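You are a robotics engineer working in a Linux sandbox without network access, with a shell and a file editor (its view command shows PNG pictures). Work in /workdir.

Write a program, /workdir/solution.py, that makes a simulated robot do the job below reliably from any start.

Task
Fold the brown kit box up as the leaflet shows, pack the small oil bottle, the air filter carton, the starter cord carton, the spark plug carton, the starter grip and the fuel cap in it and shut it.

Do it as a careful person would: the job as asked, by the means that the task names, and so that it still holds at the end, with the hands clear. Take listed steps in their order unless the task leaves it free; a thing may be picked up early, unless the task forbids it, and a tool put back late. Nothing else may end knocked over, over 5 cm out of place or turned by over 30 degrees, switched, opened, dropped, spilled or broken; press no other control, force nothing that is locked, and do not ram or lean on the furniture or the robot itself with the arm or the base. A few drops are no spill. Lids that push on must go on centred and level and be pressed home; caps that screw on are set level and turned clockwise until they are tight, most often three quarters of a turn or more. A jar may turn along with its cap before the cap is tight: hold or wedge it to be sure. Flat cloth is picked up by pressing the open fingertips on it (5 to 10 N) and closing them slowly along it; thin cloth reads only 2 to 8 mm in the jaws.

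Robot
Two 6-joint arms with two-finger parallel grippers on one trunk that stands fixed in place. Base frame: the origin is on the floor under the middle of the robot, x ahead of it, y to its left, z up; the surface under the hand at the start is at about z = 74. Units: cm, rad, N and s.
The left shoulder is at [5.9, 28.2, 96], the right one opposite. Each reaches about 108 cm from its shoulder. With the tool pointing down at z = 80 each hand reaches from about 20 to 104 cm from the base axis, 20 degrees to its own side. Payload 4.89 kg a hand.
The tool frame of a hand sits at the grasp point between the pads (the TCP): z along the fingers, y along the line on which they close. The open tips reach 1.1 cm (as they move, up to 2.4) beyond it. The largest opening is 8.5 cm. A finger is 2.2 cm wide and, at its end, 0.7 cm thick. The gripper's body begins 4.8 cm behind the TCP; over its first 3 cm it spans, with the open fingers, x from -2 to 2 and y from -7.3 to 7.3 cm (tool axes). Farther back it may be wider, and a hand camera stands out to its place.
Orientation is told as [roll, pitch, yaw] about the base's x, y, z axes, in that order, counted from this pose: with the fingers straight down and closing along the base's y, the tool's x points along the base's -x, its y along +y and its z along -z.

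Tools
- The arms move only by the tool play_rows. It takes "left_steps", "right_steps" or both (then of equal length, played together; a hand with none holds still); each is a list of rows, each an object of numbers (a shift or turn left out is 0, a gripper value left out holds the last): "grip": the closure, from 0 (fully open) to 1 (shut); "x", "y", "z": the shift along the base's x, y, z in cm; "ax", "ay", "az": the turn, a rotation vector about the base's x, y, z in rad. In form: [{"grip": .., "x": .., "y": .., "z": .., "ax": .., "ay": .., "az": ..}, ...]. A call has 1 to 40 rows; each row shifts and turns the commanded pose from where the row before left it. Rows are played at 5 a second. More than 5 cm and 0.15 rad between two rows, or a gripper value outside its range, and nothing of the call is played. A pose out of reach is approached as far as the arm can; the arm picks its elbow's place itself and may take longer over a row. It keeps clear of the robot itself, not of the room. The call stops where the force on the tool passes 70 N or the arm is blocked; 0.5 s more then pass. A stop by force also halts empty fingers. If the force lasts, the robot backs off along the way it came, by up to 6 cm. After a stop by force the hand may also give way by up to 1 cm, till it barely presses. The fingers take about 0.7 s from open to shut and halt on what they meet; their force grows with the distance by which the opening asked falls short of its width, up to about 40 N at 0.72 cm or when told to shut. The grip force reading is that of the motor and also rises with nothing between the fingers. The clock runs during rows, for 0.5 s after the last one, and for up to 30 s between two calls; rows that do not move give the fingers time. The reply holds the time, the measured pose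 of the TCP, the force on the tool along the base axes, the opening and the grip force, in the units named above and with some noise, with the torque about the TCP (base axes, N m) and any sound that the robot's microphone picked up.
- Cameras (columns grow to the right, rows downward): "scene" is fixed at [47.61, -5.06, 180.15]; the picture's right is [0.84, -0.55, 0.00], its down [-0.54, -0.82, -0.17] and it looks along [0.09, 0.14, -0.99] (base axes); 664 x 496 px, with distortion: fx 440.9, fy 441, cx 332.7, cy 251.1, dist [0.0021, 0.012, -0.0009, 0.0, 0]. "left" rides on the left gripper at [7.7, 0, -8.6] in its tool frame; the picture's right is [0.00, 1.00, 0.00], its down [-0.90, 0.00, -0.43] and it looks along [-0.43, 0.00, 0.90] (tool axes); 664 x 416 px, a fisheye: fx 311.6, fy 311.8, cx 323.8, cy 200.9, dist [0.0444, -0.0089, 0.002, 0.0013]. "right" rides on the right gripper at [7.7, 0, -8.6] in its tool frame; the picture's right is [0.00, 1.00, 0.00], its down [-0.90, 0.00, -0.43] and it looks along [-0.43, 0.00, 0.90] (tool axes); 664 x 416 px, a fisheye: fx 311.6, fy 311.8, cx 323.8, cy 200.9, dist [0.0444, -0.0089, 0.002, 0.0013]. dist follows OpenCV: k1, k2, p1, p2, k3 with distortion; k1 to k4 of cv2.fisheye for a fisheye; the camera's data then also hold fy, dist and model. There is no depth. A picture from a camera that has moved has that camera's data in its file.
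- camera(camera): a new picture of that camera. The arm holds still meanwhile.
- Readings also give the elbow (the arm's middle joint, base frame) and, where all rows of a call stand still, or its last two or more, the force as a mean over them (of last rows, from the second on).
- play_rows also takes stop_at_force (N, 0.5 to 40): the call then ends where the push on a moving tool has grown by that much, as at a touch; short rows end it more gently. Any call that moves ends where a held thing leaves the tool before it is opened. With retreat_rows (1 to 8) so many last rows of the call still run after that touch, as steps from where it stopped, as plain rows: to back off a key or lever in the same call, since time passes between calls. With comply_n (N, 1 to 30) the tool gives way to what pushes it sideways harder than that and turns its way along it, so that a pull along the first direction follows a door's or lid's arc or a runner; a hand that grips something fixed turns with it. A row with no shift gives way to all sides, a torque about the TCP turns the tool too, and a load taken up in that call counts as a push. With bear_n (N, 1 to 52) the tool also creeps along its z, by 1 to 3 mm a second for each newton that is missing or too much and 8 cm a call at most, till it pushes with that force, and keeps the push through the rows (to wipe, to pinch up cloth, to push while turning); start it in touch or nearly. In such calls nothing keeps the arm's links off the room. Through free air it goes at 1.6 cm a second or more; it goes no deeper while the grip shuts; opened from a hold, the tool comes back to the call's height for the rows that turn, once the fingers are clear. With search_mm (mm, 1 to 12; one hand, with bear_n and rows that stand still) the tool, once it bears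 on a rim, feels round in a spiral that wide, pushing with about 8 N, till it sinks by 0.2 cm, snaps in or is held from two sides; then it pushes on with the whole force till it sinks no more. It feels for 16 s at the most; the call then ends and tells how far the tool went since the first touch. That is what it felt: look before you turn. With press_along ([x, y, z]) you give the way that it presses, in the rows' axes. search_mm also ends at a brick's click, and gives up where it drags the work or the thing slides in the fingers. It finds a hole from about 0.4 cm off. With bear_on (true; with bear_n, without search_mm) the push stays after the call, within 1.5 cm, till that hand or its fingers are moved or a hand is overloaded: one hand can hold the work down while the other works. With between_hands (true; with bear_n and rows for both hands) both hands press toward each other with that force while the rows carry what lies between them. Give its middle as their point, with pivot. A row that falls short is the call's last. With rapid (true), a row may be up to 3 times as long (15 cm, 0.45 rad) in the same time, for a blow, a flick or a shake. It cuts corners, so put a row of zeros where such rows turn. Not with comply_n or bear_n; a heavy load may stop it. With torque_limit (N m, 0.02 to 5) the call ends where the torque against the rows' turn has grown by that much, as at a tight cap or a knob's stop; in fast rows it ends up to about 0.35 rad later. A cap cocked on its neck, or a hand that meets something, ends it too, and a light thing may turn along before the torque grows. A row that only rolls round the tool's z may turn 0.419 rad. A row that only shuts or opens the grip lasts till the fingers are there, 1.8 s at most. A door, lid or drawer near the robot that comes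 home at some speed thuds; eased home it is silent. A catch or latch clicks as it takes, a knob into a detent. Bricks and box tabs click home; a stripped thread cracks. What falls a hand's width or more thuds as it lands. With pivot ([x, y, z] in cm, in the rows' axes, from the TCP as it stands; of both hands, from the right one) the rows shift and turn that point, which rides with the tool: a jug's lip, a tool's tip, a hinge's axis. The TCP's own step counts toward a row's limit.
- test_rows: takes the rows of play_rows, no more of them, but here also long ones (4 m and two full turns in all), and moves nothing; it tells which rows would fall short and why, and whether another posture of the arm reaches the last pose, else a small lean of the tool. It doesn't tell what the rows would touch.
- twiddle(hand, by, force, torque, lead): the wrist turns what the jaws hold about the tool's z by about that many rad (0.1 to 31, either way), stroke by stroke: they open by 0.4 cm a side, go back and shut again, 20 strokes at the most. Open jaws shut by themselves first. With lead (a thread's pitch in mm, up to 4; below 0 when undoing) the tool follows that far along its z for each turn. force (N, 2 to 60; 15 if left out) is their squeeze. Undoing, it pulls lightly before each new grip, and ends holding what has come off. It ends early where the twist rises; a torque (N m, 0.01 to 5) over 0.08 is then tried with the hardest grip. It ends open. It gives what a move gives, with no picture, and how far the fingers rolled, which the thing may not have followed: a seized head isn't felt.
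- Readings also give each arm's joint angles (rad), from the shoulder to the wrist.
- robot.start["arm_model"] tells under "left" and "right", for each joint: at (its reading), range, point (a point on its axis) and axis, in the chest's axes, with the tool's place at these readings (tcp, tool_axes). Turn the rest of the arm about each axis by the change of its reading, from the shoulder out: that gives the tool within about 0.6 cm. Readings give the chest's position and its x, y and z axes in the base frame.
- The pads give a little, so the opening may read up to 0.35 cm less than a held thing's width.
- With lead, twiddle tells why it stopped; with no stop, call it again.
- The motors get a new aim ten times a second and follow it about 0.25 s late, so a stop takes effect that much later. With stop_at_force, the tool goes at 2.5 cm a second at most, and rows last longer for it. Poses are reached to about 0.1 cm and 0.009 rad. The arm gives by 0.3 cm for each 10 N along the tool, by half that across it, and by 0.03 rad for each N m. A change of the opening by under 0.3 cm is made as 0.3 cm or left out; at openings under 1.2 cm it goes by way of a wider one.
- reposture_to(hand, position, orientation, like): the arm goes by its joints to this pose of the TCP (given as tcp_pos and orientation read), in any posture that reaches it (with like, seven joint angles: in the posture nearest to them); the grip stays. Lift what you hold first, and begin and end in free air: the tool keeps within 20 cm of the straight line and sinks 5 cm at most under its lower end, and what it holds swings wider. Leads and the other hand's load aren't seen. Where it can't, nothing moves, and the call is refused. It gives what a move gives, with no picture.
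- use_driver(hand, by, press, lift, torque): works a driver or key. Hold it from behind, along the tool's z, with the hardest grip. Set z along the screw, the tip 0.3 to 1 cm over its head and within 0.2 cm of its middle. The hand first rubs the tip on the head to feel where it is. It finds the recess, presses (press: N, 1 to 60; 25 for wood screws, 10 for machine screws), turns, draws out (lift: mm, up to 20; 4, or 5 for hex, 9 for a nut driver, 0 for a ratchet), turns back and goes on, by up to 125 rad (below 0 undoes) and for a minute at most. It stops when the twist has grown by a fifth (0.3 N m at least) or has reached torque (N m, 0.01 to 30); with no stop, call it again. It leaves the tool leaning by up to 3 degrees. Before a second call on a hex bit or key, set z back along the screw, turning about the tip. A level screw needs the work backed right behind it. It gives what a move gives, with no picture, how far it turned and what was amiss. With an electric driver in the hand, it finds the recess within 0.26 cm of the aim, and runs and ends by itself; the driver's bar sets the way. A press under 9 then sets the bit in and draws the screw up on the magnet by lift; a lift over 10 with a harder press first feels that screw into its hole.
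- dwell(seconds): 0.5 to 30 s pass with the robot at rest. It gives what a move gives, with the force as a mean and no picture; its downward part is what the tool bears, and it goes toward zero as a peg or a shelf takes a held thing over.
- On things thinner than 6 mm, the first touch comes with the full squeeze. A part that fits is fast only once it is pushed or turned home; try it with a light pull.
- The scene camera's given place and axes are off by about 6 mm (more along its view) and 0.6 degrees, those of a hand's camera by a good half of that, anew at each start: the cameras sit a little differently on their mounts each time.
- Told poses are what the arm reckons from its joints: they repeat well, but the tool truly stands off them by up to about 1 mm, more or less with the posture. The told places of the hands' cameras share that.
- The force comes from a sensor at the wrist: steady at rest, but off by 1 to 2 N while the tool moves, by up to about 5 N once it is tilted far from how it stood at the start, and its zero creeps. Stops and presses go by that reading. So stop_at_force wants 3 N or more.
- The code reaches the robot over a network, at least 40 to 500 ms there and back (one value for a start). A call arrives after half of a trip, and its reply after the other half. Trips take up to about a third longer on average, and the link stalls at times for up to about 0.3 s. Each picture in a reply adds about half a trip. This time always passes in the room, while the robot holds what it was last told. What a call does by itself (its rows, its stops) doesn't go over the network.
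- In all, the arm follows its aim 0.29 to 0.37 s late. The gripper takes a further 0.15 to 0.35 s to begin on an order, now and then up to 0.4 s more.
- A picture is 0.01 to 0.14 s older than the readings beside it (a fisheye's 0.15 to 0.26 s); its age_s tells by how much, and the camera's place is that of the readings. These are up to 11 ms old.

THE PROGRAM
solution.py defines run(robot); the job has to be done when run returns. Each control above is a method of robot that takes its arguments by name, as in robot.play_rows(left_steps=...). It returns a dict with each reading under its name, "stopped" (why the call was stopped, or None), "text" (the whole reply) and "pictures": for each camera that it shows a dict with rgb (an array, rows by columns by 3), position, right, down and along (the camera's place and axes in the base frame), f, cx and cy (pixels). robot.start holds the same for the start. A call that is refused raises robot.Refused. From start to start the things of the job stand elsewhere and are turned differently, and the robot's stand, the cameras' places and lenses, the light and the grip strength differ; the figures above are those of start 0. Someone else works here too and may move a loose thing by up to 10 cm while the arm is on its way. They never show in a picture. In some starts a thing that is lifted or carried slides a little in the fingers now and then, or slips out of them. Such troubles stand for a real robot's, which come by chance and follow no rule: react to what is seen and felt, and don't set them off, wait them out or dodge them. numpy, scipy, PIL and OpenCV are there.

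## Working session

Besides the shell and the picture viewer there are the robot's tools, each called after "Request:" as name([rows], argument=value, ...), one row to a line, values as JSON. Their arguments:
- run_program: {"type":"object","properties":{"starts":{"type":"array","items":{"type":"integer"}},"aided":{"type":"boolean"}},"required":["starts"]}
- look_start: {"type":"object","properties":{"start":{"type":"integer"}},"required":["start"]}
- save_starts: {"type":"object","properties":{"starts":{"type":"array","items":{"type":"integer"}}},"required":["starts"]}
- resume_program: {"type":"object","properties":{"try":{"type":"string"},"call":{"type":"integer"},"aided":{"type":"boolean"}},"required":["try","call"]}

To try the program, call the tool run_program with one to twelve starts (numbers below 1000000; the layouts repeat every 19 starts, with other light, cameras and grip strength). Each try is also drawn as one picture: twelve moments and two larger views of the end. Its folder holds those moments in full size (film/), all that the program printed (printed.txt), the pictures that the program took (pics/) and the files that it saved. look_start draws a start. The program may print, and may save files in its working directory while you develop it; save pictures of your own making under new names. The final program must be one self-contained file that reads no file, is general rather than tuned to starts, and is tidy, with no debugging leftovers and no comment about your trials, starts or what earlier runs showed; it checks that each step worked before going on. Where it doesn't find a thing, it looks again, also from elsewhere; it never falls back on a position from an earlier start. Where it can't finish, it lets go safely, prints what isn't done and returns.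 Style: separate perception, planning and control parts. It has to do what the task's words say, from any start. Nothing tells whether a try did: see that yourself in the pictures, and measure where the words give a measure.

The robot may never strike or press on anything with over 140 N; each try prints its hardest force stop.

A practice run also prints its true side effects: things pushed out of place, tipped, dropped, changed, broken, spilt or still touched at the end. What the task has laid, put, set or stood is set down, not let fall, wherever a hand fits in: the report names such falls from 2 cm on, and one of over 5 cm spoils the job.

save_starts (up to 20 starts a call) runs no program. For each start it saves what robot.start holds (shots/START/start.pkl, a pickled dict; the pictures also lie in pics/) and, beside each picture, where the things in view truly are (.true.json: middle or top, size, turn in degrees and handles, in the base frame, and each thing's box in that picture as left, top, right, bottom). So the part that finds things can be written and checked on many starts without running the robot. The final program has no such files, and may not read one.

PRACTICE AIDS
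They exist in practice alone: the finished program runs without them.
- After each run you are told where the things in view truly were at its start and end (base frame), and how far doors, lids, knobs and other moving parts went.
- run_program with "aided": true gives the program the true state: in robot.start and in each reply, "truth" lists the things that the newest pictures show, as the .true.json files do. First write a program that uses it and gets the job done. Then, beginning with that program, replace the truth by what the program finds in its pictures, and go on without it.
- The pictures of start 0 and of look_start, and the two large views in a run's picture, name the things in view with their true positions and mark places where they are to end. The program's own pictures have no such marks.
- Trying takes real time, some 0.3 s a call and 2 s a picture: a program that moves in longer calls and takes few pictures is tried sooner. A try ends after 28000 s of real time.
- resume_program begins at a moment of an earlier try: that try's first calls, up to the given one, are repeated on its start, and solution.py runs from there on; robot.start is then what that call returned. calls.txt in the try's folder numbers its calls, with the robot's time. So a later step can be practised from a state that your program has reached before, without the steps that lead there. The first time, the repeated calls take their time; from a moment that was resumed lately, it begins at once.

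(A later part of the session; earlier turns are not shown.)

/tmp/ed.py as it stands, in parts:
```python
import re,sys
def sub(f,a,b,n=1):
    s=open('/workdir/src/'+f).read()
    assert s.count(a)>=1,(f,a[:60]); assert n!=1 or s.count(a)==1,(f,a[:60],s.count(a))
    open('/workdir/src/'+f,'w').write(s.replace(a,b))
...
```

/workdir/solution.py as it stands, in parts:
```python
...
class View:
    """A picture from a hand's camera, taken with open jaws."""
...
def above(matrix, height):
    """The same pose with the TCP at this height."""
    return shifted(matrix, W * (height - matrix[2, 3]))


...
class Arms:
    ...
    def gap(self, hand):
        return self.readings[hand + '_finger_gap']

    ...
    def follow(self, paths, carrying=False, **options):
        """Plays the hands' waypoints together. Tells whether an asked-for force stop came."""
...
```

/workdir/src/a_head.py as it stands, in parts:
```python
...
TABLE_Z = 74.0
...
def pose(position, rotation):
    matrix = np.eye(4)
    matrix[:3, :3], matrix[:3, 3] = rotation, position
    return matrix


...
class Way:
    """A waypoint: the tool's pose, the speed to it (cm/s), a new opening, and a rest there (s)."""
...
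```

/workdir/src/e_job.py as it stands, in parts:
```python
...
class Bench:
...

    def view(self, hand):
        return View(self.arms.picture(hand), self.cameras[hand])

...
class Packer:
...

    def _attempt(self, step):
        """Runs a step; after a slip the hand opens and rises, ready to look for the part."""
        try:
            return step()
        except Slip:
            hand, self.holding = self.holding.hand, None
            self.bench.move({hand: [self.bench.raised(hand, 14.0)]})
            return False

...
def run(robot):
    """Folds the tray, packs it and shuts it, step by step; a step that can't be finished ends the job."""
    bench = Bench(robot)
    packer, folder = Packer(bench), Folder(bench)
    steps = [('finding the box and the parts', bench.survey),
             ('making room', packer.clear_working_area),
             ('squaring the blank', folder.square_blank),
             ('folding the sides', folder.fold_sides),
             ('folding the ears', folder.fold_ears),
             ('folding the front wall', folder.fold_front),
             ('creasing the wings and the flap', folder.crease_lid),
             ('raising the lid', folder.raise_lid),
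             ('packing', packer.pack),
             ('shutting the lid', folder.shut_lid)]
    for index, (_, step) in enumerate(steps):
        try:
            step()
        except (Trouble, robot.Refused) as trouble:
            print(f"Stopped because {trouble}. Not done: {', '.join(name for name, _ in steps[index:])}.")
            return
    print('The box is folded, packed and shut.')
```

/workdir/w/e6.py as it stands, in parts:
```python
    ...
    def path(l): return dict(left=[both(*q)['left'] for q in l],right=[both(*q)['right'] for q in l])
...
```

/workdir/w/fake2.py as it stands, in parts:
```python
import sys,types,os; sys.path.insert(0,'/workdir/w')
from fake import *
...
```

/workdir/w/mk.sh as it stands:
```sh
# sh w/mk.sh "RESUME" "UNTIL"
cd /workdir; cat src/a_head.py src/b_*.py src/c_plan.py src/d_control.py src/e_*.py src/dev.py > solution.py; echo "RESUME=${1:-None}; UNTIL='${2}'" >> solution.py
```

```bash
cd /workdir && cat src/b_see2.py src/dev.py; cat w/sum.sh w/lg.sh
```

```text
# ----------------------------------------------------------------------------
# Perception: the parts
# ----------------------------------------------------------------------------

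def block(left, right, near, far):
    return np.array([(left, near), (right, near), (right, far), (left, far)], float)


def disc(radius):
    angles = np.arange(0, 360, 20)
    return radius * np.c_[cosd(angles), sind(angles)]


@dataclass(frozen=True, eq=False)
class Part:
    """A part as it lies on the table.

    `patches` are the convex pieces that show its colour, each with its lowest
    and highest level. The jaws take it across its width, `grasp` from its middle.
    A match counts from `fair` on.
    """
    name: str
    length: float
    width: float
    height: float
    colour: str
    patches: tuple
    grasp: float = 0.0
    fair: float = 0.7

    @property
    def round(self):
        return self.length == self.width


def carton(name, length, width, height, colour):
    return Part(name, length, width, height, colour, ((block(-length / 2, length / 2, -width / 2, width / 2), 0.0, height),))


BOTTLE = Part('oil bottle', 8.0, 3.6, 2.1, 'white', ((block(-3.35, 1.45, -1.35, 1.35), 2.1, 2.1),), -0.7, 0.78)
FILTER = carton('air filter carton', 5.8, 4.2, 2.0, 'blue')
CORD = carton('starter cord carton', 6.6, 3.0, 2.0, 'green')
PLUG = carton('spark plug carton', 8.0, 2.2, 2.2, 'yellow')
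GRIP = Part('starter grip', 6.2, 3.0, 1.8, 'black', (
    (np.array([(-3.1, 1.48), (3.1, 1.48), (3.1, 0.35), (0.95, 0.0), (-0.95, 0.0), (-3.1, 0.35)]), 0.1, 1.7),
    (np.array([(-0.95, 0.0), (0.95, 0.0), (0.68, -1.48), (-0.68, -1.48)]), 0.1, 1.7)), 0.0, 0.75)
CAP = Part('fuel cap', 4.1, 4.1, 2.1, 'red', ((disc(2.03), 0.0, 1.6),))
PARTS = (BOTTLE, FILTER, CORD, PLUG, GRIP, CAP)


@dataclass(frozen=True)
class Found:
    """Where a part was seen, and how well its shape matched (0 to 1)."""
    x: float
    y: float
    heading: float
    match: float

    @property
    def xy(self):
        return np.array([self.x, self.y])


def colour_mask(levels, seen, colour):
    """Which pixels have a colour; `levels` are log colours in which the table is grey."""
    red, green, blue = np.moveaxis(levels, -1, 0)
    masks = {'blue': (blue - red > 0.36) & (blue - green > 0.12),
             'green': (green - red > 0.14) & (2 * green - red - blue > 0.16),
             'yellow': (green - blue > 0.4) & (red - green < 0.42 * (green - blue)) & (red > green - 0.1),
             'red': (red - green > 0.55) & (red - blue > 0.45)}
    if colour != 'black':
        return masks[colour] & seen
    brightest = levels.max(-1)
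    return (brightest < np.percentile(brightest[seen], 72) - 0.55) & (abs(blue - red - 0.2) < 0.32) & (green - red < 0.25) & seen


def brush(radius):
    return cv2.getStructuringElement(cv2.MORPH_ELLIPSE, (2 * int(round(radius)) + 1,) * 2)


def filled(mask, largest):
    """The mask's blobs up to a size, each grown to its convex hull."""
    result = np.zeros_like(mask)
    for contour in cv2.findContours(mask, cv2.RETR_EXTERNAL, cv2.CHAIN_APPROX_SIMPLE)[0]:
        hull = cv2.convexHull(contour)
        if cv2.contourArea(hull) < largest:
            cv2.fillConvexPoly(result, hull, 1)
    return result


class ShapeMatcher:
    """Matches a part's silhouette to the blobs of its colour in one view."""

    def __init__(self, view, part, low, high, step, floor):
        self.part, self.low, self.step, self.floor = part, np.array(low, float), step, floor
        self.eye = view.place - TABLE_Z * W
        rgb, self.seen = view.sample(view.rgb, level_grid(low, high, step, floor + part.height))
        self.levels = np.log(cv2.GaussianBlur(rgb, (0, 0), 0.1 / step) + 6) - view.camera.tint
        self.mask = self._blobs() if self.seen.any() else self.seen.astype(np.uint8)

    def _blobs(self):
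        mask = colour_mask(self.levels, self.seen, self.part.colour).astype(np.uint8)
        mask = cv2.morphologyEx(mask, cv2.MORPH_OPEN, brush(0.1 / self.step))
        if self.part.colour == 'black':
            return cv2.morphologyEx(mask, cv2.MORPH_CLOSE, brush(0.35 / self.step))
        return filled(cv2.morphologyEx(mask, cv2.MORPH_CLOSE, brush(0.6 / self.step)), 90 / self.step ** 2)

    def matches(self):
        areas = [cv2.contourArea(np.float32(corners)) for corners, _, _ in self.part.patches]
        own_middle = np.average([corners.mean(0) for corners, _, _ in self.part.patches], axis=0, weights=areas)
        _, _, stats, middles = cv2.connectedComponentsWithStats(self.mask)
        sizes = stats[:, cv2.CC_STAT_AREA] * self.step ** 2 / sum(areas)
        return [self._settle(self.low + middle * self.step, own_middle) for middle, size in zip(middles[1:], sizes[1:]) if 0.45 < size < 2.6]

    def _settle(self, middle, own_middle):
        starts = [np.r_[middle - turn(W, angle)[:2, :2] @ own_middle, angle] for angle in range(0, 1 if self.part.round else 360, 12)]
        place = max(starts, key=self._score)
        best = self._score(place)
        moves = np.vstack([np.diag([1, 1, 14.0]), -np.diag([1, 1, 14.0])])
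        for size in (0.5, 0.25, 0.12, 0.06):
            while True:
                score, index = max((self._score(place + size * move), index) for index, move in enumerate(moves))
                if score <= best + 1e-4:
                    break
                best, place = score, place + size * moves[index]
        return Found(*place, best)

    def _cells(self, place, points, level):
        """Where points of the part, at a height, show in the grid that lies level with its top."""
        placed = points @ turn(W, place[2])[:2, :2].T + place[:2] - self.eye[:2]
        drop = self.eye[2] - self.floor
        return (self.eye[:2] + placed * (drop - self.part.height) / (drop - level) - self.low) / self.step

    def _score(self, place):
        """Shared over joint area of the part's silhouette and the mask round it."""
        reach = int(6.0 / self.step)
        corner = np.round((place[:2] - self.low) / self.step).astype(int) - reach
        if corner.min() < 0 or (corner + 2 * reach > self.mask.shape[::-1]).any():
            return 0.0
        shape = np.zeros((8 * reach, 8 * reach), np.uint8)
        for corners, bottom, top in self.part.patches:
            cells = (np.vstack([self._cells(place, corners, level) for level in (bottom, top)]) - corner) * 4 + 1.5
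            cv2.fillConvexPoly(shape, cv2.convexHull(np.round(cells * 8).astype(np.int32)), 255, shift=3)
        shape = cv2.resize(shape, (2 * reach, 2 * reach), interpolation=cv2.INTER_AREA) / 255.0
        size = 2 * int(0.9 / self.step) + 1
        window = np.s_[corner[1]:corner[1] + 2 * reach, corner[0]:corner[0] + 2 * reach]
        mask = self.mask[window] * cv2.dilate((shape > 0).astype(np.uint8), np.ones((size, size), np.uint8))
        return float(np.minimum(shape, mask).sum() / np.maximum(shape, mask).sum())


def spots(left, right, near, far):
    x, y = np.meshgrid(np.linspace(left, right, 1 + round((right - left) / 0.3)), np.linspace(near, far, 1 + round((far - near) / 0.3)))
    return np.c_[x.ravel(), y.ravel()]


class BottleMatcher(ShapeMatcher):
    """Matches the bottle's pattern: in blue light, a dark label in a white rim and a dark cap on a white neck."""
    PATTERN = (  # spots, their height, their shade
        (np.vstack([spots(-3.1, 1.2, y, y) for y in (-1.1, 0.0, 1.1)] + [spots(x, x, -1.1, 1.1) for x in (-3.1, 1.2)]), 2.1, -1.0),
        (np.vstack([spots(-3.3, 1.4, y, y) for y in (-1.58, 1.58)]), 2.1, 1.0),
        (np.vstack([spots(x, x, -1.3, 1.3) for x in (-3.62, 1.72)]), 2.1, 1.0),
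        (spots(3.05, 3.65, -0.5, 0.5), 1.3, -1.0),
        (np.vstack([spots(3.0, 4.2, y, y) for y in (-1.5, 1.5)] + [spots(4.7, 4.7, -1.2, 1.2)]), 1.3, 0.3))

    def _blobs(self):
        blue = np.where(self.seen, self.levels[..., 2], np.median(self.levels[self.seen, 2])).astype(np.float32)
        around = cv2.morphologyEx(blue, cv2.MORPH_CLOSE, np.ones((int(4.2 / self.step) | 1,) * 2, np.uint8))
        return cv2.morphologyEx((around - cv2.GaussianBlur(blue, (0, 0), 0.3 / self.step) > 0.5).astype(np.uint8), cv2.MORPH_OPEN, brush(0.65 / self.step))

    def _score(self, place):
        """The correlation of the picture with the pattern, each of whose regions counts alike."""
        cells = np.vstack([self._cells(place, points, level) for points, level, _ in self.PATTERN]).T[::-1]
        shades, weights = np.concatenate([[(shade, 1 / len(points))] * len(points) for points, _, shade in self.PATTERN]).T
        weights = weights * ndimage.map_coordinates(self.seen, cells, order=0)
        if weights.sum() < 0.94 * len(self.PATTERN):
            return 0.0
        spread = np.cov(np.exp(ndimage.map_coordinates(self.levels[..., 2], cells, order=1)), shades, aweights=weights)
        return float(spread[0, 1] / np.sqrt(spread[0, 0] * spread[1, 1] + 1e-9))


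def find_part(views, part, low, high, step, floor=0.0):
    """The best supported match of a part between two corners, or None. In the box, among its neighbours, less will do."""
    matcher, fair = BottleMatcher if part is BOTTLE else ShapeMatcher, part.fair - (0.12 if floor else 0.0)
    matches = [found for view in views for found in matcher(view, part, np.subtract(low, 6.5), np.add(high, 6.5), step, floor).matches()
               if found.match > fair]

    def backing(found):
        return sum((other.match - fair) ** 2 for other in matches if np.linalg.norm(other.xy - found.xy) < 2.0) + 0.01 * found.match

    return max(matches, key=backing, default=None)


# ---------------------------------------------------------------- development only
np.set_printoptions(precision=2, suppress=True, linewidth=200)
LOG = open('log.txt', 'w')
def log(*a):
    LOG.write(' '.join(map(str, a)) + '\n'); LOG.flush()
import os
log(os.getcwd())
class Spy:
    """Wraps the robot, logs every call and keeps the truth."""
    def __init__(s, robot):
        s.r = robot; s.start = robot.start; s.Refused = robot.Refused; s.n = 0; s.truth = {}; s.frame = None; s.last = {}; s.tag = ''; s.always = (); s.note(robot.start)
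    def note(s, r):
        s.fresh = {t['name'].replace('brown kit box ', ''): t for t in r.get('truth', [])}; s.truth.update(s.fresh)
    def true_frame(s):
        b = s.truth['brown kit box']; return BoxFrame(b['centre'][0], b['centre'][1], b['yaw'] + 90)
    def angles(s):
        now = {(''.join(w[0] for w in n.split()) if ' ' in n else n): round(t['now']) for n, t in s.fresh.items() if 'now' in t}
        b = s.fresh.get('brown kit box')
        if b: now['box'] = (b['centre'][0], b['centre'][1], b['centre'][2], b['yaw'], b['tilt'])
        o = ' '.join(f'{k}={v}' for k, v in now.items() if s.last.get(k, 0) != v or k in s.always); s.last.update(now); return o
    def __getattr__(s, name):
        def call(**kw):
            r = getattr(s.r, name)(**kw); s.n += 1; s.lastr = r
            if name == 'test_rows': return r
            s.note(r); o = f'#{s.n} {s.tag}'; s.tag = ''
            if name == 'camera': o += ' shot ' + kw['camera']
            else:
                o += f" {r['t']:.0f}s"
                for h in HANDS:
                    if h + '_steps' in kw or name == 'dwell':
                        p, F = np.array(r[h + '_tcp_pos']), np.array(r[h + '_contact_force'])
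                        if s.frame: p, F = s.frame.local(p), F @ s.frame.axes
                        o += f" {h[0].upper()}({p[0]:.1f},{p[1]:.1f},{p[2]:.1f}) F({F[0]:.0f},{F[1]:.0f},{F[2]:.0f}) g{r[h + '_finger_gap']:.1f}/{r.get(h + '_gripper_force', 0):.0f}"
                extra = [l for l in r['text'].split('\n') if l.strip() and not l.startswith(('t:', 'left_', 'right_', 'chest', 'stopped', 'stops so far')) and 'joints allow' not in l]
                if r['stopped'] or extra: o += ' !! ' + (r['stopped'] or '')[:100] + ' / '.join(extra)[:200]
            log(o, s.angles()); return r
        return call

import pickle, traceback
SPY = None; BENCH = None; META = []
def DBG(*a): log('>>', *a)
def tname(p): return 'small oil bottle' if p is BOTTLE else p.name
def INHAND(packer, grasp):
    v = packer.bench.view(grasp.hand); t = SPY.truth[tname(grasp.part)]; T = packer.arms.measured(grasp.hand)
    DBG('inhand', grasp.part.name, (np.array(t['centre']) - T[:3, 3]) @ T[:3, :3], 'planned', round(grasp.offset, 1), 'tilt', t['tilt'])
def ferr():
    t = SPY.true_frame(); f = BENCH.frame
    return f'err({t.local([f.x, f.y, 74])[0]:.1f},{t.local([f.x, f.y, 74])[1]:.1f},{wrap(f.heading - t.heading):.1f})'
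def _patch():
    B = Bench; view0, sharp0, init0 = B.view, B.sharpen, B.__init__
    def init(s, robot):
        global BENCH
        init0(s, robot); BENCH = s
        if RESUME:
            d = pickle.load(open(f'/workdir/runs/{RESUME[0]}/state_{RESUME[1]}.pkl', 'rb'))
            s.frame = BoxFrame(*d['frame']); s.table_edge = d['edge']; s.parts = {p: Found(*d['parts'][p.name]) for p in PARTS if p.name in d['parts']}
            for h in HANDS: s.cameras[h].mount, s.cameras[h].tint, s.cameras[h].card_warmth = (*d['cams'][h], d['cams'][h][1][0] - d['cams'][h][1][2] + .25)[:3]
            s.lid_raised = RESUME[1] in ('pack', 'shut_lid'); s.arms.aim = d['aim']; s.arms.adrift = d['adrift']; SPY.n = d['n']; SPY.frame = s.frame; SPY.truth = {**d['truth'], **SPY.truth}
    def view(s, hand):
        v = view0(s, hand)
        META.append(dict(n=SPY.n, hand=hand, step=SPY.step, by=[f.name for f in traceback.extract_stack()[-6:-1]], truth=dict(SPY.truth), tool=s.arms.measured(hand), gap=s.arms.gap(hand),
                         frame=s.frame and (s.frame.x, s.frame.y, s.frame.heading), mount=s.cameras[hand].mount, tint=s.cameras[hand].tint, card=s.cameras[hand].card_warmth, edge=s.table_edge,
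                         pic={k: w for k, w in SPY.lastr['pictures'][hand].items() if k != 'rgb'}, png=cv2.imencode('.png', np.asarray(SPY.lastr['pictures'][hand]['rgb']))[1]))
        pickle.dump(META[-1], open('meta.pkl', 'ab')); return v
    def sharpen(s, views, *o):
        r = sharp0(s, views, *o); SPY.frame = s.frame
        DBG('sharpen', r, ferr(), [round(float(support(views, s.frame, k)), 2) for k in o]); return r
    B.__init__, B.view, B.sharpen = init, view, sharpen
    fp0 = find_part
    def fp(views, part, *a):
        f = fp0(views, part, *a); t = SPY.truth.get(tname(part))
        if len(views) <= 2 or f is None:
            DBG('find', part.name, 'NONE' if f is None else '%.1f,%.1f,%d/%.2f' % (f.x - t['centre'][0], f.y - t['centre'][1], 0 if part.round else wrap(f.heading - t['yaw'], 180), f.match),
                t and (BENCH.frame.local(t['centre']), round(wrap(t['yaw'] - BENCH.frame.heading - 90, 180)), t['tilt']))
        return f
    globals()['find_part'] = fp
    def wrapstep(cls, name):
        f = getattr(cls, name)
        def g(s, *a):
            b = BENCH; SPY.step = name
            if RESUME and name == RESUME[1]: SPY.on = True
            if not SPY.on: return
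            if b.frame:
                SPY.frame = b.frame
                pickle.dump(dict(frame=(b.frame.x, b.frame.y, b.frame.heading), edge=b.table_edge, parts={p.name: (k.x, k.y, k.heading, k.match) for p, k in b.parts.items()},
                                 cams={h: (c.mount, c.tint, c.card_warmth) for h, c in b.cameras.items()}, aim=b.arms.aim, adrift=b.arms.adrift, n=SPY.n, truth=SPY.truth), open(f'state_{name}.pkl', 'wb'))
            log('==', name, 'call', SPY.n, 't', round(b.arms.readings['t']), *([ferr()] if b.frame else []), ' '.join(f'{k}={v}' for k, v in SPY.last.items() if v and k != 'box'))
            try: r = f(s, *a)
            except Exception as e:
                log('== FAIL', name, repr(e)[:300], ' '.join(f'{k}={v}' for k, v in SPY.last.items() if v)); raise
            if name == UNTIL:
                log('== STOP', ' '.join(f'{k}={v}' for k, v in SPY.last.items() if v)); raise Trouble('dev stop')
            return r
        setattr(cls, name, g)
    for cls, names in ((Bench, 'survey'), (Packer, 'clear_working_area pack'), (Folder, 'square_blank fold_sides fold_ears fold_front crease_lid raise_lid shut_lid')):
        for name in names.split(): wrapstep(cls, name)
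_run = run
def run(robot):
    global SPY
    SPY = Spy(robot); SPY.on = not RESUME; SPY.step = ''; _patch()
    try: _run(SPY)
    except Exception: log('== CRASH', traceback.format_exc()); raise
    log('== END t', round(BENCH.arms.readings['t']), ' '.join(f'{k}={v}' for k, v in SPY.last.items() if v))
    if BENCH.frame and SPY.truth:
        f = SPY.true_frame(); log('== parts', *[f"{p.name.split()[-2][:4]}{f.local(SPY.truth[tname(p)]['centre']).round(1).tolist()}" for p in PARTS])
# sh w/sum.sh RUN PATTERN WIDTH
date +%T; for d in /workdir/runs/$1_*; do echo "## $(basename $d)"; grep -E "${2:-^(==|>>)}" $d/log.txt | cut -c1-${3:-200}; done
# sh w/lg.sh DIR FROM TO WIDTH
sed -n "/== $2/,/== ${3:-END}/p" /workdir/runs/$1/log.txt | grep -v ' shot ' | sed 's/; the commanded pose is now the measured//; s/stopped in //; s/np.float64//g; s/-0,/0,/g; s/-0)/0)/g' | cut -c1-${4:-170}
```

```bash
cd /workdir && cat w/ed.py && cat > /tmp/e1.py <<'EOF'
import sys; sys.path.insert(0,'/workdir/w')
from ed import *
sub('src/a_head.py', "import re\nfrom dataclasses", "import re\nfrom contextlib import suppress\nfrom dataclasses")
sub('src/e_job.py', """    def view(self, hand):
        return View(""", """    def withdraw(self, hand):
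        \"\"\"Eases a hand's grip and takes it straight up.\"\"\"
        here = self.arms.aim[hand]
        self.arms.follow({hand: [Way(here, gap=self.arms.gap(hand) + 1.0, rest=0.8), Way(above(here, max(here[2, 3], TABLE_Z + 24)), 10)]})

    def view(self, hand):
        return View(""")
sub('src/e_job.py', """    def _attempt(self, step):""", """    def lower_held_part(self):
        \"\"\"Brings a part that is still in the fingers straight down until it rests.\"\"\"
        if self.holding:
            hand = self.holding.hand
            self.arms.follow({hand: [Way(above(self.arms.aim[hand], self.holding.pose[2, 3]), 2.5)]}, stop_at_force=4.0)

    def _attempt(self, step):""")
sub('src/e_job.py', """Not done: {', '.join(name for name, _ in steps[index:])}.")
            return""", """Not done: {', '.join(name for name, _ in steps[index:])}.")
            for release in (packer.lower_held_part, lambda: bench.withdraw('left'), lambda: bench.withdraw('right')):
                with suppress(Trouble, robot.Refused):
                    release()
            return""")
EOF
python /tmp/e1.py && sh w/mk.sh && python w/fake2.py 0 4 2>&1 | tail -20; tail -1 solution.py
```

```text
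import re,sys
def sub(f,a,b,n=1):
    s=open('/workdir/src/'+f).read()
    assert s.count(a)>=1,(f,a[:60]); assert n!=1 or s.count(a)==1,(f,a[:60],s.count(a))
    open('/workdir/src/'+f,'w').write(s.replace(a,b))
def cut(f,a,b,new):
    """replace from marker a up to (not including) marker b"""
    s=open('/workdir/src/'+f).read(); i=s.index(a); j=s.index(b,i+1) if b else len(s)
    open('/workdir/src/'+f,'w').write(s[:i]+new+s[j:])
RESUME=('043_start3','pack'); UNTIL=''Traceback (most recent call last):
  File "/tmp/e1.py", line 3, in <module>
    sub('src/a_head.py', "import re\nfrom dataclasses", "import re\nfrom contextlib import suppress\nfrom dataclasses")
    ~~~^^^^^^^^^^^^^^^^^^^^^^^^^^^^^^^^^^^^^^^^^^^^^^^^^^^^^^^^^^^^^^^^^^^^^^^^^^^^^^^^^^^^^^^^^^^^^^^^^^^^^^^^^^^^^^^^
  File "/workdir/w/ed.py", line 3, in sub
    s=open('/workdir/src/'+f).read()
      ~~~~^^^^^^^^^^^^^^^^^^^
FileNotFoundError: [Errno 2] No such file or directory: '/workdir/src/src/a_head.py'
```

```bash
cd /workdir && sed -i "s#'src/#'#" /tmp/e1.py && python /tmp/e1.py && sh w/mk.sh && python w/fake2.py 0 4 2>&1 | tail -20; tail -1 solution.py
```

```text
0 calls 239 t 575 ['old_front1468/oll_front1490/_play1066:c3.4', 'old_front1468/oll_front1496/_play1066:c4.4', 'The box is folded, packed and shut.']
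4 calls 250 t 600 ['old_front1468/oll_front1490/_play1066:c3.4', 'old_front1468/oll_front1496/_play1066:c4.4', 'The box is folded, packed and shut.']
RESUME=None; UNTIL=''
```

Request:
run_program(starts=[0,1,2,4,5,6,7,9,11,13,15,17], aided=true)

```text
start 0: the program ran to its end; ended at 624 s after 262 calls; force stops 0; side effects: none; picture: runs/045_start0/film.png
truly, at the start (base frame, cm): brown kit box middle [68.6, 5.3, 74.1], turned -144.0 degrees; small oil bottle middle [61.6, -22.2, 75.0], turned 160.0 degrees; brown kit box inside top [68.7, 5.2, 74.3], turned -144.0 degrees; air filter carton middle [68.3, 42.8, 75.0], turned -172.0 degrees; starter cord carton middle [58.7, 36.1, 75.0], turned 86.0 degrees; spark plug carton middle [75.8, 30.7, 75.1], turned 69.0 degrees; starter grip middle [61.5, -40.6, 74.9], turned 167.0 degrees; fuel cap middle [52.4, -13.2, 75.0], turned -36.0 degrees; brown kit box left front ear middle [72.8, 21.8, 74.1], turned to -0.0 degrees (shut 90.0, open 0.0); brown kit box right back ear middle [64.2, -11.1, 74.1], turned to 0.0 degrees (shut 90.0, open 0.0); brown kit box right lid wing middle [71.3, -19.0, 74.1], turned to 0.0 degrees (shut 90.0, open 0.0); brown kit box inner wall middle [58.8, 18.5, 74.1], turned to -0.0 degrees (shut 90.0, open 0.0); brown kit box wall top middle [60.5, 16.3, 74.1], turned to -0.0 degrees (shut 90.0, open 0.0); brown kit box right side middle [57.9, -2.5, 74.1], turned to 0.0 degrees (shut 90.0, open 0.0); brown kit box front wall middle [62.2, 13.9, 74.1], turned to -0.0 degrees (shut 90.0, open 0.0); brown kit box left side middle [79.2, 13.1, 74.1], turned to 0.0 degrees (shut 90.0, open 0.0)
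truly, at the end (base frame, cm): brown kit box middle [64.3, 7.2, 74.1], turned -179.0 degrees; brown kit box wall top middle [64.1, 15.1, 79.3], turned to 89.3 degrees (shut 90.0, open 0.0); brown kit box lid middle [64.3, 6.7, 79.1], turned to 90.9 degrees (shut 90.0, open 0.0); brown kit box lid flap middle [64.2, 14.4, 76.9], turned to 89.1 degrees (shut 90.0, open 0.0); brown kit box inner wall middle [64.1, 14.7, 76.8], turned to 90.1 degrees (shut 90.0, open 0.0); brown kit box front wall middle [64.1, 15.4, 76.7], turned to 89.4 degrees (shut 90.0, open 0.0); brown kit box back wall middle [64.4, -0.9, 76.7], turned to 90.0 degrees (shut 90.0, open 0.0); brown kit box left side middle [74.9, 7.4, 76.7], turned to 89.3 degrees (shut 90.0, open 0.0); brown kit box right side middle [53.6, 7.1, 76.7], turned to 89.3 degrees (shut 90.0, open 0.0)
truly, parts that move: brown kit box left front ear turns from 90 (shut) to 0 (open) degrees: -0 at the start, -45 to 158 on the way, 89.6 at the end; brown kit box right back ear turns from 90 (shut) to 0 (open) degrees: 0 at the start, -52.4 to 158.1 on the way, 89.6 at the end; brown kit box right lid wing turns from 90 (shut) to 0 (open) degrees: 0 at the start, 0 to 171.4 on the way, 99 at the end; brown kit box inner wall turns from 90 (shut) to 0 (open) degrees: -0 at the start, -0 to 109.2 on the way, 90.1 at the end; brown kit box wall top turns from 90 (shut) to 0 (open) degrees: -0 at the start, -0.1 to 97.6 on the way, 89.3 at the end; brown kit box right side turns from 90 (shut) to 0 (open) degrees: 0 at the start, 0 to 153.1 on the way, 89.3 at the end; brown kit box front wall turns from 90 (shut) to 0 (open) degrees: -0 at the start, -0.1 to 90.5 on the way, 89.4 at the end; brown kit box left side turns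 from 90 (shut) to 0 (open) degrees: 0 at the start, 0 to 151.2 on the way, 89.3 at the end
The box is folded, packed and shut.

start 1: the program ran to its end; ended at 613 s after 242 calls; force stops 0; side effects: none; picture: runs/045_start1/film.png
truly, at the start (base frame, cm): brown kit box middle [68.8, 8.1, 74.1], turned -176.0 degrees; small oil bottle middle [52.2, -22.7, 75.0], turned 149.0 degrees; brown kit box inside top [68.8, 8.0, 74.3], turned -176.0 degrees; air filter carton middle [66.3, 44.5, 75.0], turned 85.0 degrees; starter cord carton middle [68.0, 34.6, 75.0], turned 164.0 degrees; spark plug carton middle [53.7, 37.6, 75.1], turned 40.0 degrees; starter grip middle [59.1, -34.7, 74.9], turned 82.0 degrees; fuel cap middle [86.4, -24.9, 75.0], turned 152.0 degrees; brown kit box lid flap middle [70.9, -22.5, 74.1], turned to 0.0 degrees (shut 90.0, open 0.0); brown kit box right lid wing middle [58.1, -13.9, 74.1], turned to 0.0 degrees (shut 90.0, open 0.0); brown kit box lid middle [70.2, -12.7, 74.1], turned to 0.0 degrees (shut 90.0, open 0.0); brown kit box left lid wing middle [82.4, -12.2, 74.1], turned to 0.0 degrees (shut 90.0, open 0.0); brown kit box inner wall middle [67.7, 24.6, 74.1], turned to -0.0 degrees (shut 90.0, open 0.0); brown kit box back wall middle [69.5, -2.6, 74.1], turned to -0.0 degrees (shut 90.0, open 0.0); brown kit box right back ear middle [56.3, -3.4, 74.1], turned to 0.0 degrees (shut 90.0, open 0.0); brown kit box wall top middle [67.9, 21.7, 74.1], turned to -0.0 degrees (shut 90.0, open 0.0)
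truly, at the end (base frame, cm): brown kit box middle [59.3, 8.2, 74.1], turned -179.0 degrees; brown kit box wall top middle [59.1, 16.0, 79.2], turned to 94.4 degrees (shut 90.0, open 0.0); brown kit box lid middle [59.3, 7.5, 79.1], turned to 93.2 degrees (shut 90.0, open 0.0); brown kit box lid flap middle [59.1, 15.2, 76.9], turned to 86.5 degrees (shut 90.0, open 0.0); brown kit box front wall middle [59.1, 16.4, 76.7], turned to 89.5 degrees (shut 90.0, open 0.0); brown kit box inner wall middle [59.1, 15.6, 76.7], turned to 84.8 degrees (shut 90.0, open 0.0); brown kit box back wall middle [59.5, -0.1, 76.7], turned to 87.6 degrees (shut 90.0, open 0.0); brown kit box right lid wing middle [49.4, 7.5, 77.2], turned to 99.1 degrees (shut 90.0, open 0.0); brown kit box left side middle [69.9, 8.4, 76.7], turned to 89.8 degrees (shut 90.0, open 0.0); brown kit box right side middle [48.6, 7.9, 76.7], turned to 89.8 degrees (shut 90.0, open 0.0)
truly, parts that move: brown kit box lid flap turns from 90 (shut) to 0 (open) degrees: 0 at the start, 0 to 120.4 on the way, 86.5 at the end; brown kit box right lid wing turns from 90 (shut) to 0 (open) degrees: 0 at the start, 0 to 172 on the way, 99.1 at the end; brown kit box lid turns from 90 (shut) to 0 (open) degrees: 0 at the start, -0.3 to 93.2 on the way, 93.2 at the end; brown kit box left lid wing turns from 90 (shut) to 0 (open) degrees: 0 at the start, 0 to 165.1 on the way, 95.2 at the end; brown kit box inner wall turns from 90 (shut) to 0 (open) degrees: -0 at the start, -0 to 109 on the way, 84.8 at the end; brown kit box back wall turns from 90 (shut) to 0 (open) degrees: -0 at the start, -0.1 to 90.5 on the way, 87.6 at the end; brown kit box right back ear turns from 90 (shut) to 0 (open) degrees: 0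 at the start, -51.3 to 158.4 on the way, 89.5 at the end; brown kit box wall top turns from 90 (shut) to 0 (open) degrees: -0 at the start, -0 to 97.8 on the way, 94.4 at the end
The box is folded, packed and shut.

start 2: the program ran to its end; ended at 660 s after 263 calls; force stops 0; side effects: none; picture: runs/045_start2/film.png
truly, at the start (base frame, cm): brown kit box middle [66.2, 12.3, 74.1], turned 145.0 degrees; small oil bottle middle [70.7, -21.9, 75.0], turned 117.0 degrees; brown kit box inside top [66.1, 12.1, 74.3], turned 145.0 degrees; air filter carton middle [79.7, 44.1, 75.0], turned -143.0 degrees; starter cord carton middle [58.0, 36.5, 75.0], turned -25.0 degrees; spark plug carton middle [50.0, 48.6, 75.1], turned -77.0 degrees; starter grip middle [91.0, -29.2, 74.9], turned -140.0 degrees; fuel cap middle [76.5, -33.9, 75.0], turned 28.0 degrees; brown kit box right front ear middle [61.4, 28.6, 74.1], turned to -0.0 degrees (shut 90.0, open 0.0); brown kit box right side middle [55.3, 19.8, 74.1], turned to 0.0 degrees (shut 90.0, open 0.0); brown kit box right back ear middle [49.3, 11.0, 74.1], turned to 0.0 degrees (shut 90.0, open 0.0); brown kit box front wall middle [72.3, 21.1, 74.1], turned to -0.0 degrees (shut 90.0, open 0.0); brown kit box wall top middle [73.9, 23.5, 74.1], turned to -0.0 degrees (shut 90.0, open 0.0); brown kit box inner wall middle [75.5, 25.8, 74.1], turned to -0.0 degrees (shut 90.0, open 0.0); brown kit box left lid wing middle [64.1, -12.1, 74.1], turned to 0.0 degrees (shut 90.0, open 0.0); brown kit box back wall middle [60.1, 3.4, 74.1], turned to -0.0 degrees (shut 90.0, open 0.0)
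truly, at the end (base frame, cm): brown kit box wall top middle [59.2, 16.0, 79.2], turned to 94.7 degrees (shut 90.0, open 0.0); brown kit box lid middle [59.3, 7.4, 79.2], turned to 92.6 degrees (shut 90.0, open 0.0); brown kit box lid flap middle [59.2, 15.1, 77.1], turned to 87.1 degrees (shut 90.0, open 0.0); brown kit box front wall middle [59.2, 16.3, 76.7], turned to 89.5 degrees (shut 90.0, open 0.0); brown kit box inner wall middle [59.2, 15.6, 76.7], turned to 84.5 degrees (shut 90.0, open 0.0); brown kit box back wall middle [59.4, -0.2, 76.7], turned to 87.5 degrees (shut 90.0, open 0.0); brown kit box right lid wing middle [49.4, 7.6, 77.3], turned to 98.7 degrees (shut 90.0, open 0.0); brown kit box left side middle [69.9, 8.3, 76.7], turned to 89.8 degrees (shut 90.0, open 0.0); brown kit box right side middle [48.6, 7.9, 76.7], turned to 89.8 degrees (shut 90.0, open 0.0)
truly, parts that move: brown kit box right front ear turns from 90 (shut) to 0 (open) degrees: -0 at the start, -52.6 to 157.4 on the way, 89.6 at the end; brown kit box right side turns from 90 (shut) to 0 (open) degrees: 0 at the start, 0 to 153.2 on the way, 89.8 at the end; brown kit box right back ear turns from 90 (shut) to 0 (open) degrees: 0 at the start, -52.6 to 157.2 on the way, 89.5 at the end; brown kit box front wall turns from 90 (shut) to 0 (open) degrees: -0 at the start, -0.1 to 90.4 on the way, 89.5 at the end; brown kit box wall top turns from 90 (shut) to 0 (open) degrees: -0 at the start, -0 to 97.6 on the way, 94.7 at the end; brown kit box inner wall turns from 90 (shut) to 0 (open) degrees: -0 at the start, -0 to 109.4 on the way, 84.5 at the end; brown kit box left lid wing turns from 90 (shut) to 0 (open) degrees: 0 at the start, 0 to 165.8 on the way, 95.8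 at the end; brown kit box back wall turns from 90 (shut) to 0 (open) degrees: -0 at the start, -0.1 to 90.5 on the way, 87.5 at the end
The box is folded, packed and shut.

start 4: the program ran to its end; ended at 639 s after 257 calls; force stops 0; side effects: none; picture: runs/045_start4/film.png
truly, at the start (base frame, cm): brown kit box middle [64.4, 8.4, 74.1], turned -179.0 degrees; small oil bottle middle [76.1, -42.4, 75.0], turned 160.0 degrees; brown kit box inside top [64.4, 8.2, 74.3], turned -179.0 degrees; air filter carton middle [81.6, 31.7, 75.0], turned 82.0 degrees; starter cord carton middle [56.7, 35.0, 75.0], turned 38.0 degrees; spark plug carton middle [48.7, 31.8, 75.1], turned 99.0 degrees; starter grip middle [81.1, -28.2, 74.9], turned -42.0 degrees; fuel cap middle [56.1, -30.8, 75.0], turned -113.0 degrees; brown kit box lid flap middle [64.7, -22.3, 74.1], turned to 0.0 degrees (shut 90.0, open 0.0); brown kit box right lid wing middle [52.4, -13.0, 74.1], turned to 0.0 degrees (shut 90.0, open 0.0); brown kit box lid middle [64.6, -12.5, 74.1], turned to 0.0 degrees (shut 90.0, open 0.0); brown kit box right front ear middle [51.1, 19.0, 74.1], turned to -0.0 degrees (shut 90.0, open 0.0); brown kit box inner wall middle [64.2, 24.9, 74.1], turned to -0.0 degrees (shut 90.0, open 0.0); brown kit box wall top middle [64.2, 22.0, 74.1], turned to -0.0 degrees (shut 90.0, open 0.0); brown kit box front wall middle [64.3, 19.1, 74.1], turned to -0.0 degrees (shut 90.0, open 0.0); brown kit box back wall middle [64.5, -2.3, 74.1], turned to -0.0 degrees (shut 90.0, open 0.0)
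truly, at the end (base frame, cm): brown kit box wall top middle [54.6, 16.3, 79.2], turned to 94.8 degrees (shut 90.0, open 0.0); brown kit box lid middle [54.7, 7.8, 79.3], turned to 92.4 degrees (shut 90.0, open 0.0); brown kit box lid flap middle [54.6, 15.5, 77.2], turned to 87.3 degrees (shut 90.0, open 0.0); brown kit box front wall middle [54.6, 16.7, 76.7], turned to 89.5 degrees (shut 90.0, open 0.0); brown kit box inner wall middle [54.6, 15.9, 76.7], turned to 84.4 degrees (shut 90.0, open 0.0); brown kit box back wall middle [54.8, 0.2, 76.7], turned to 87.5 degrees (shut 90.0, open 0.0); brown kit box right lid wing middle [44.8, 8.0, 77.3], turned to 98.7 degrees (shut 90.0, open 0.0); brown kit box left side middle [65.4, 8.6, 76.7], turned to 89.8 degrees (shut 90.0, open 0.0); brown kit box right side middle [44.1, 8.3, 76.7], turned to 89.8 degrees (shut 90.0, open 0.0)
truly, parts that move: brown kit box lid flap turns from 90 (shut) to 0 (open) degrees: 0 at the start, 0 to 121.8 on the way, 87.3 at the end; brown kit box right lid wing turns from 90 (shut) to 0 (open) degrees: 0 at the start, 0 to 171.4 on the way, 98.7 at the end; brown kit box lid turns from 90 (shut) to 0 (open) degrees: 0 at the start, -0.4 to 92.4 on the way, 92.4 at the end; brown kit box right front ear turns from 90 (shut) to 0 (open) degrees: -0 at the start, -59.1 to 157.6 on the way, 89.6 at the end; brown kit box inner wall turns from 90 (shut) to 0 (open) degrees: -0 at the start, -0 to 108.9 on the way, 84.4 at the end; brown kit box wall top turns from 90 (shut) to 0 (open) degrees: -0 at the start, -0 to 97.6 on the way, 94.8 at the end; brown kit box front wall turns from 90 (shut) to 0 (open) degrees: -0 at the start, -0.1 to 90.4 on the way, 89.5 at the end; brown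 kit box back wall turns from 90 (shut) to 0 (open) degrees: -0 at the start, -0.1 to 90.5 on the way, 87.5 at the end
The box is folded, packed and shut.

start 5: the program ran to its end; ended at 611 s after 248 calls; force stops 0; side effects: none; picture: runs/045_start5/film.png
truly, at the start (base frame, cm): brown kit box middle [54.6, 2.2, 74.1], turned 167.0 degrees; small oil bottle middle [42.4, -40.8, 75.0], turned -146.0 degrees; brown kit box inside top [54.6, 2.0, 74.3], turned 167.0 degrees; air filter carton middle [58.6, 30.6, 75.0], turned -59.0 degrees; starter cord carton middle [73.0, 26.2, 75.0], turned 52.0 degrees; spark plug carton middle [39.4, 35.7, 75.1], turned 80.0 degrees; starter grip middle [62.6, -35.5, 74.9], turned 147.0 degrees; fuel cap middle [71.4, -33.5, 75.0], turned 179.0 degrees; brown kit box wall top middle [57.8, 15.4, 74.1], turned to -0.0 degrees (shut 90.0, open 0.0); brown kit box front wall middle [57.1, 12.6, 74.1], turned to -0.0 degrees (shut 90.0, open 0.0); brown kit box inner wall middle [58.4, 18.2, 74.1], turned to -0.0 degrees (shut 90.0, open 0.0); brown kit box right front ear middle [44.3, 15.7, 74.1], turned to -0.0 degrees (shut 90.0, open 0.0); brown kit box right side middle [41.8, 5.2, 74.1], turned to 0.0 degrees (shut 90.0, open 0.0); brown kit box left front ear middle [70.0, 9.6, 74.1], turned to -0.0 degrees (shut 90.0, open 0.0); brown kit box left lid wing middle [61.6, -21.3, 74.1], turned to 0.0 degrees (shut 90.0, open 0.0); brown kit box left side middle [67.5, -0.8, 74.1], turned to 0.0 degrees (shut 90.0, open 0.0)
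truly, at the end (base frame, cm): brown kit box middle [50.7, 2.8, 74.1], turned 178.0 degrees; brown kit box wall top middle [51.0, 10.6, 79.2], turned to 94.8 degrees (shut 90.0, open 0.0); brown kit box lid middle [50.7, 2.1, 79.1], turned to 93.3 degrees (shut 90.0, open 0.0); brown kit box lid flap middle [51.0, 9.8, 76.9], turned to 86.5 degrees (shut 90.0, open 0.0); brown kit box front wall middle [51.0, 10.9, 76.7], turned to 89.5 degrees (shut 90.0, open 0.0); brown kit box inner wall middle [51.0, 10.2, 76.7], turned to 84.4 degrees (shut 90.0, open 0.0); brown kit box back wall middle [50.4, -5.5, 76.7], turned to 87.6 degrees (shut 90.0, open 0.0); brown kit box right lid wing middle [40.8, 2.7, 77.2], turned to 99.1 degrees (shut 90.0, open 0.0); brown kit box left side middle [61.4, 2.4, 76.7], turned to 89.8 degrees (shut 90.0, open 0.0); brown kit box right side middle [40.1, 3.2, 76.7], turned to 89.8 degrees (shut 90.0, open 0.0); box leaflet middle [85.3, -2.9, 87.3], turned -90.0 degrees
truly, parts that move: brown kit box wall top turns from 90 (shut) to 0 (open) degrees: -0 at the start, -0 to 97.4 on the way, 94.8 at the end; brown kit box front wall turns from 90 (shut) to 0 (open) degrees: -0 at the start, -0.1 to 90.5 on the way, 89.5 at the end; brown kit box inner wall turns from 90 (shut) to 0 (open) degrees: -0 at the start, -0 to 109.7 on the way, 84.4 at the end; brown kit box right front ear turns from 90 (shut) to 0 (open) degrees: -0 at the start, -52.1 to 157.8 on the way, 89.6 at the end; brown kit box right side turns from 90 (shut) to 0 (open) degrees: 0 at the start, 0 to 153 on the way, 89.8 at the end; brown kit box left front ear turns from 90 (shut) to 0 (open) degrees: -0 at the start, -67.4 to 158.7 on the way, 89.6 at the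 end; brown kit box left lid wing turns from 90 (shut) to 0 (open) degrees: 0 at the start, 0 to 167.5 on the way, 96.8 at the end; brown kit box left side turns from 90 (shut) to 0 (open) degrees: 0 at the start, 0 to 157.7 on the way, 89.8 at the end
The box is folded, packed and shut.

start 6: the program ran to its end; ended at 653 s after 238 calls; force stops 0; side effects: none; picture: runs/045_start6/film.png
truly, at the start (base frame, cm): brown kit box middle [59.8, -9.1, 74.1], turned -8.0 degrees; small oil bottle middle [52.9, -35.0, 75.0], turned -68.0 degrees; brown kit box inside top [59.9, -9.0, 74.3], turned -8.0 degrees; air filter carton middle [45.6, 30.6, 75.0], turned -67.0 degrees; starter cord carton middle [54.8, 41.4, 75.0], turned -17.0 degrees; spark plug carton middle [62.0, 31.6, 75.1], turned 65.0 degrees; starter grip middle [62.6, -43.1, 74.9], turned 172.0 degrees; fuel cap middle [77.9, -29.3, 75.0], turned -168.0 degrees; brown kit box wall top middle [58.0, -22.6, 74.1], turned to -0.0 degrees (shut 90.0, open 0.0); brown kit box front wall middle [58.4, -19.8, 74.1], turned to -0.0 degrees (shut 90.0, open 0.0); brown kit box inner wall middle [57.6, -25.4, 74.1], turned to -0.0 degrees (shut 90.0, open 0.0); brown kit box right front ear middle [71.5, -21.6, 74.1], turned to -0.0 degrees (shut 90.0, open 0.0); brown kit box lid flap middle [64.0, 21.3, 74.1], turned to 0.0 degrees (shut 90.0, open 0.0); brown kit box left front ear middle [45.3, -18.0, 74.1], turned to -0.0 degrees (shut 90.0, open 0.0); brown kit box left lid wing middle [50.6, 13.6, 74.1], turned to 0.0 degrees (shut 90.0, open 0.0); brown kit box lid middle [62.6, 11.6, 74.1], turned to 0.0 degrees (shut 90.0, open 0.0)
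truly, at the end (base frame, cm): brown kit box middle [54.9, -8.4, 74.1], turned -2.0 degrees; brown kit box wall top middle [54.6, -16.2, 79.2], turned to 94.6 degrees (shut 90.0, open 0.0); brown kit box lid middle [54.9, -7.7, 79.2], turned to 92.8 degrees (shut 90.0, open 0.0); brown kit box lid flap middle [54.7, -15.4, 77.0], turned to 86.9 degrees (shut 90.0, open 0.0); brown kit box front wall middle [54.6, -16.5, 76.7], turned to 89.5 degrees (shut 90.0, open 0.0); brown kit box inner wall middle [54.6, -15.8, 76.7], turned to 84.5 degrees (shut 90.0, open 0.0); brown kit box back wall middle [55.1, -0.1, 76.7], turned to 87.6 degrees (shut 90.0, open 0.0); brown kit box left lid wing middle [45.0, -7.7, 77.3], turned to 98.9 degrees (shut 90.0, open 0.0); brown kit box right side middle [65.5, -8.7, 76.7], turned to 89.8 degrees (shut 90.0, open 0.0); brown kit box left side middle [44.2, -8.1, 76.7], turned to 89.8 degrees (shut 90.0, open 0.0); box leaflet middle [94.6, -11.0, 87.3], turned -97.0 degrees
truly, parts that move: brown kit box wall top turns from 90 (shut) to 0 (open) degrees: -0 at the start, -0 to 97.6 on the way, 94.6 at the end; brown kit box front wall turns from 90 (shut) to 0 (open) degrees: -0 at the start, -0.1 to 90.4 on the way, 89.5 at the end; brown kit box inner wall turns from 90 (shut) to 0 (open) degrees: -0 at the start, -0 to 108.9 on the way, 84.5 at the end; brown kit box right front ear turns from 90 (shut) to 0 (open) degrees: -0 at the start, -57 to 159.8 on the way, 89.6 at the end; brown kit box lid flap turns from 90 (shut) to 0 (open) degrees: 0 at the start, 0 to 120.5 on the way, 86.9 at the end; brown kit box left front ear turns from 90 (shut) to 0 (open) degrees: -0 at the start, -55.1 to 159.2 on the way, 89.6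 at the end; brown kit box left lid wing turns from 90 (shut) to 0 (open) degrees: 0 at the start, 0 to 171.9 on the way, 98.9 at the end; brown kit box lid turns from 90 (shut) to 0 (open) degrees: 0 at the start, -0.4 to 92.8 on the way, 92.8 at the end
The box is folded, packed and shut.

start 7: the program ran to its end; ended at 694 s after 278 calls; force stops 0; side effects: none; picture: runs/045_start7/film.png
truly, at the start (base frame, cm): brown kit box middle [59.9, 16.8, 74.1], turned 160.0 degrees; small oil bottle middle [47.8, -20.8, 75.0], turned 26.0 degrees; brown kit box inside top [59.8, 16.7, 74.3], turned 160.0 degrees; air filter carton middle [45.1, 41.6, 75.0], turned 171.0 degrees; starter cord carton middle [64.2, 43.1, 75.0], turned 100.0 degrees; spark plug carton middle [63.1, 56.3, 75.1], turned 55.0 degrees; starter grip middle [50.8, -29.6, 74.9], turned 27.0 degrees; fuel cap middle [64.1, -21.2, 75.0], turned 122.0 degrees; brown kit box left lid wing middle [64.1, -7.3, 74.1], turned to 0.0 degrees (shut 90.0, open 0.0); brown kit box lid flap middle [49.5, -12.0, 74.1], turned to 0.0 degrees (shut 90.0, open 0.0); brown kit box lid middle [52.8, -2.9, 74.1], turned to 0.0 degrees (shut 90.0, open 0.0); brown kit box left back ear middle [68.7, 2.3, 74.1], turned to 0.0 degrees (shut 90.0, open 0.0); brown kit box inner wall middle [65.4, 32.3, 74.1], turned to -0.0 degrees (shut 90.0, open 0.0); brown kit box wall top middle [64.4, 29.7, 74.1], turned to -0.0 degrees (shut 90.0, open 0.0); brown kit box front wall middle [63.5, 26.9, 74.1], turned to -0.0 degrees (shut 90.0, open 0.0); brown kit box right front ear middle [51.0, 31.4, 74.1], turned to -0.0 degrees (shut 90.0, open 0.0)
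truly, at the end (base frame, cm): brown kit box lid flap middle [54.5, 15.9, 79.5], turned to 92.0 degrees (shut 90.0, open 0.0); brown kit box wall top middle [54.5, 16.8, 79.2], turned to 92.9 degrees (shut 90.0, open 0.0); brown kit box lid middle [54.4, 8.1, 80.4], turned to 84.3 degrees (shut 90.0, open 0.0); brown kit box front wall middle [54.5, 17.2, 76.7], turned to 89.4 degrees (shut 90.0, open 0.0); brown kit box back wall middle [54.4, 0.7, 76.7], turned to 86.8 degrees (shut 90.0, open 0.0); brown kit box left side middle [65.1, 8.9, 76.7], turned to 90.1 degrees (shut 90.0, open 0.0); brown kit box right side middle [43.8, 9.1, 76.7], turned to 89.8 degrees (shut 90.0, open 0.0); box leaflet middle [90.9, 5.9, 87.3], turned -83.0 degrees
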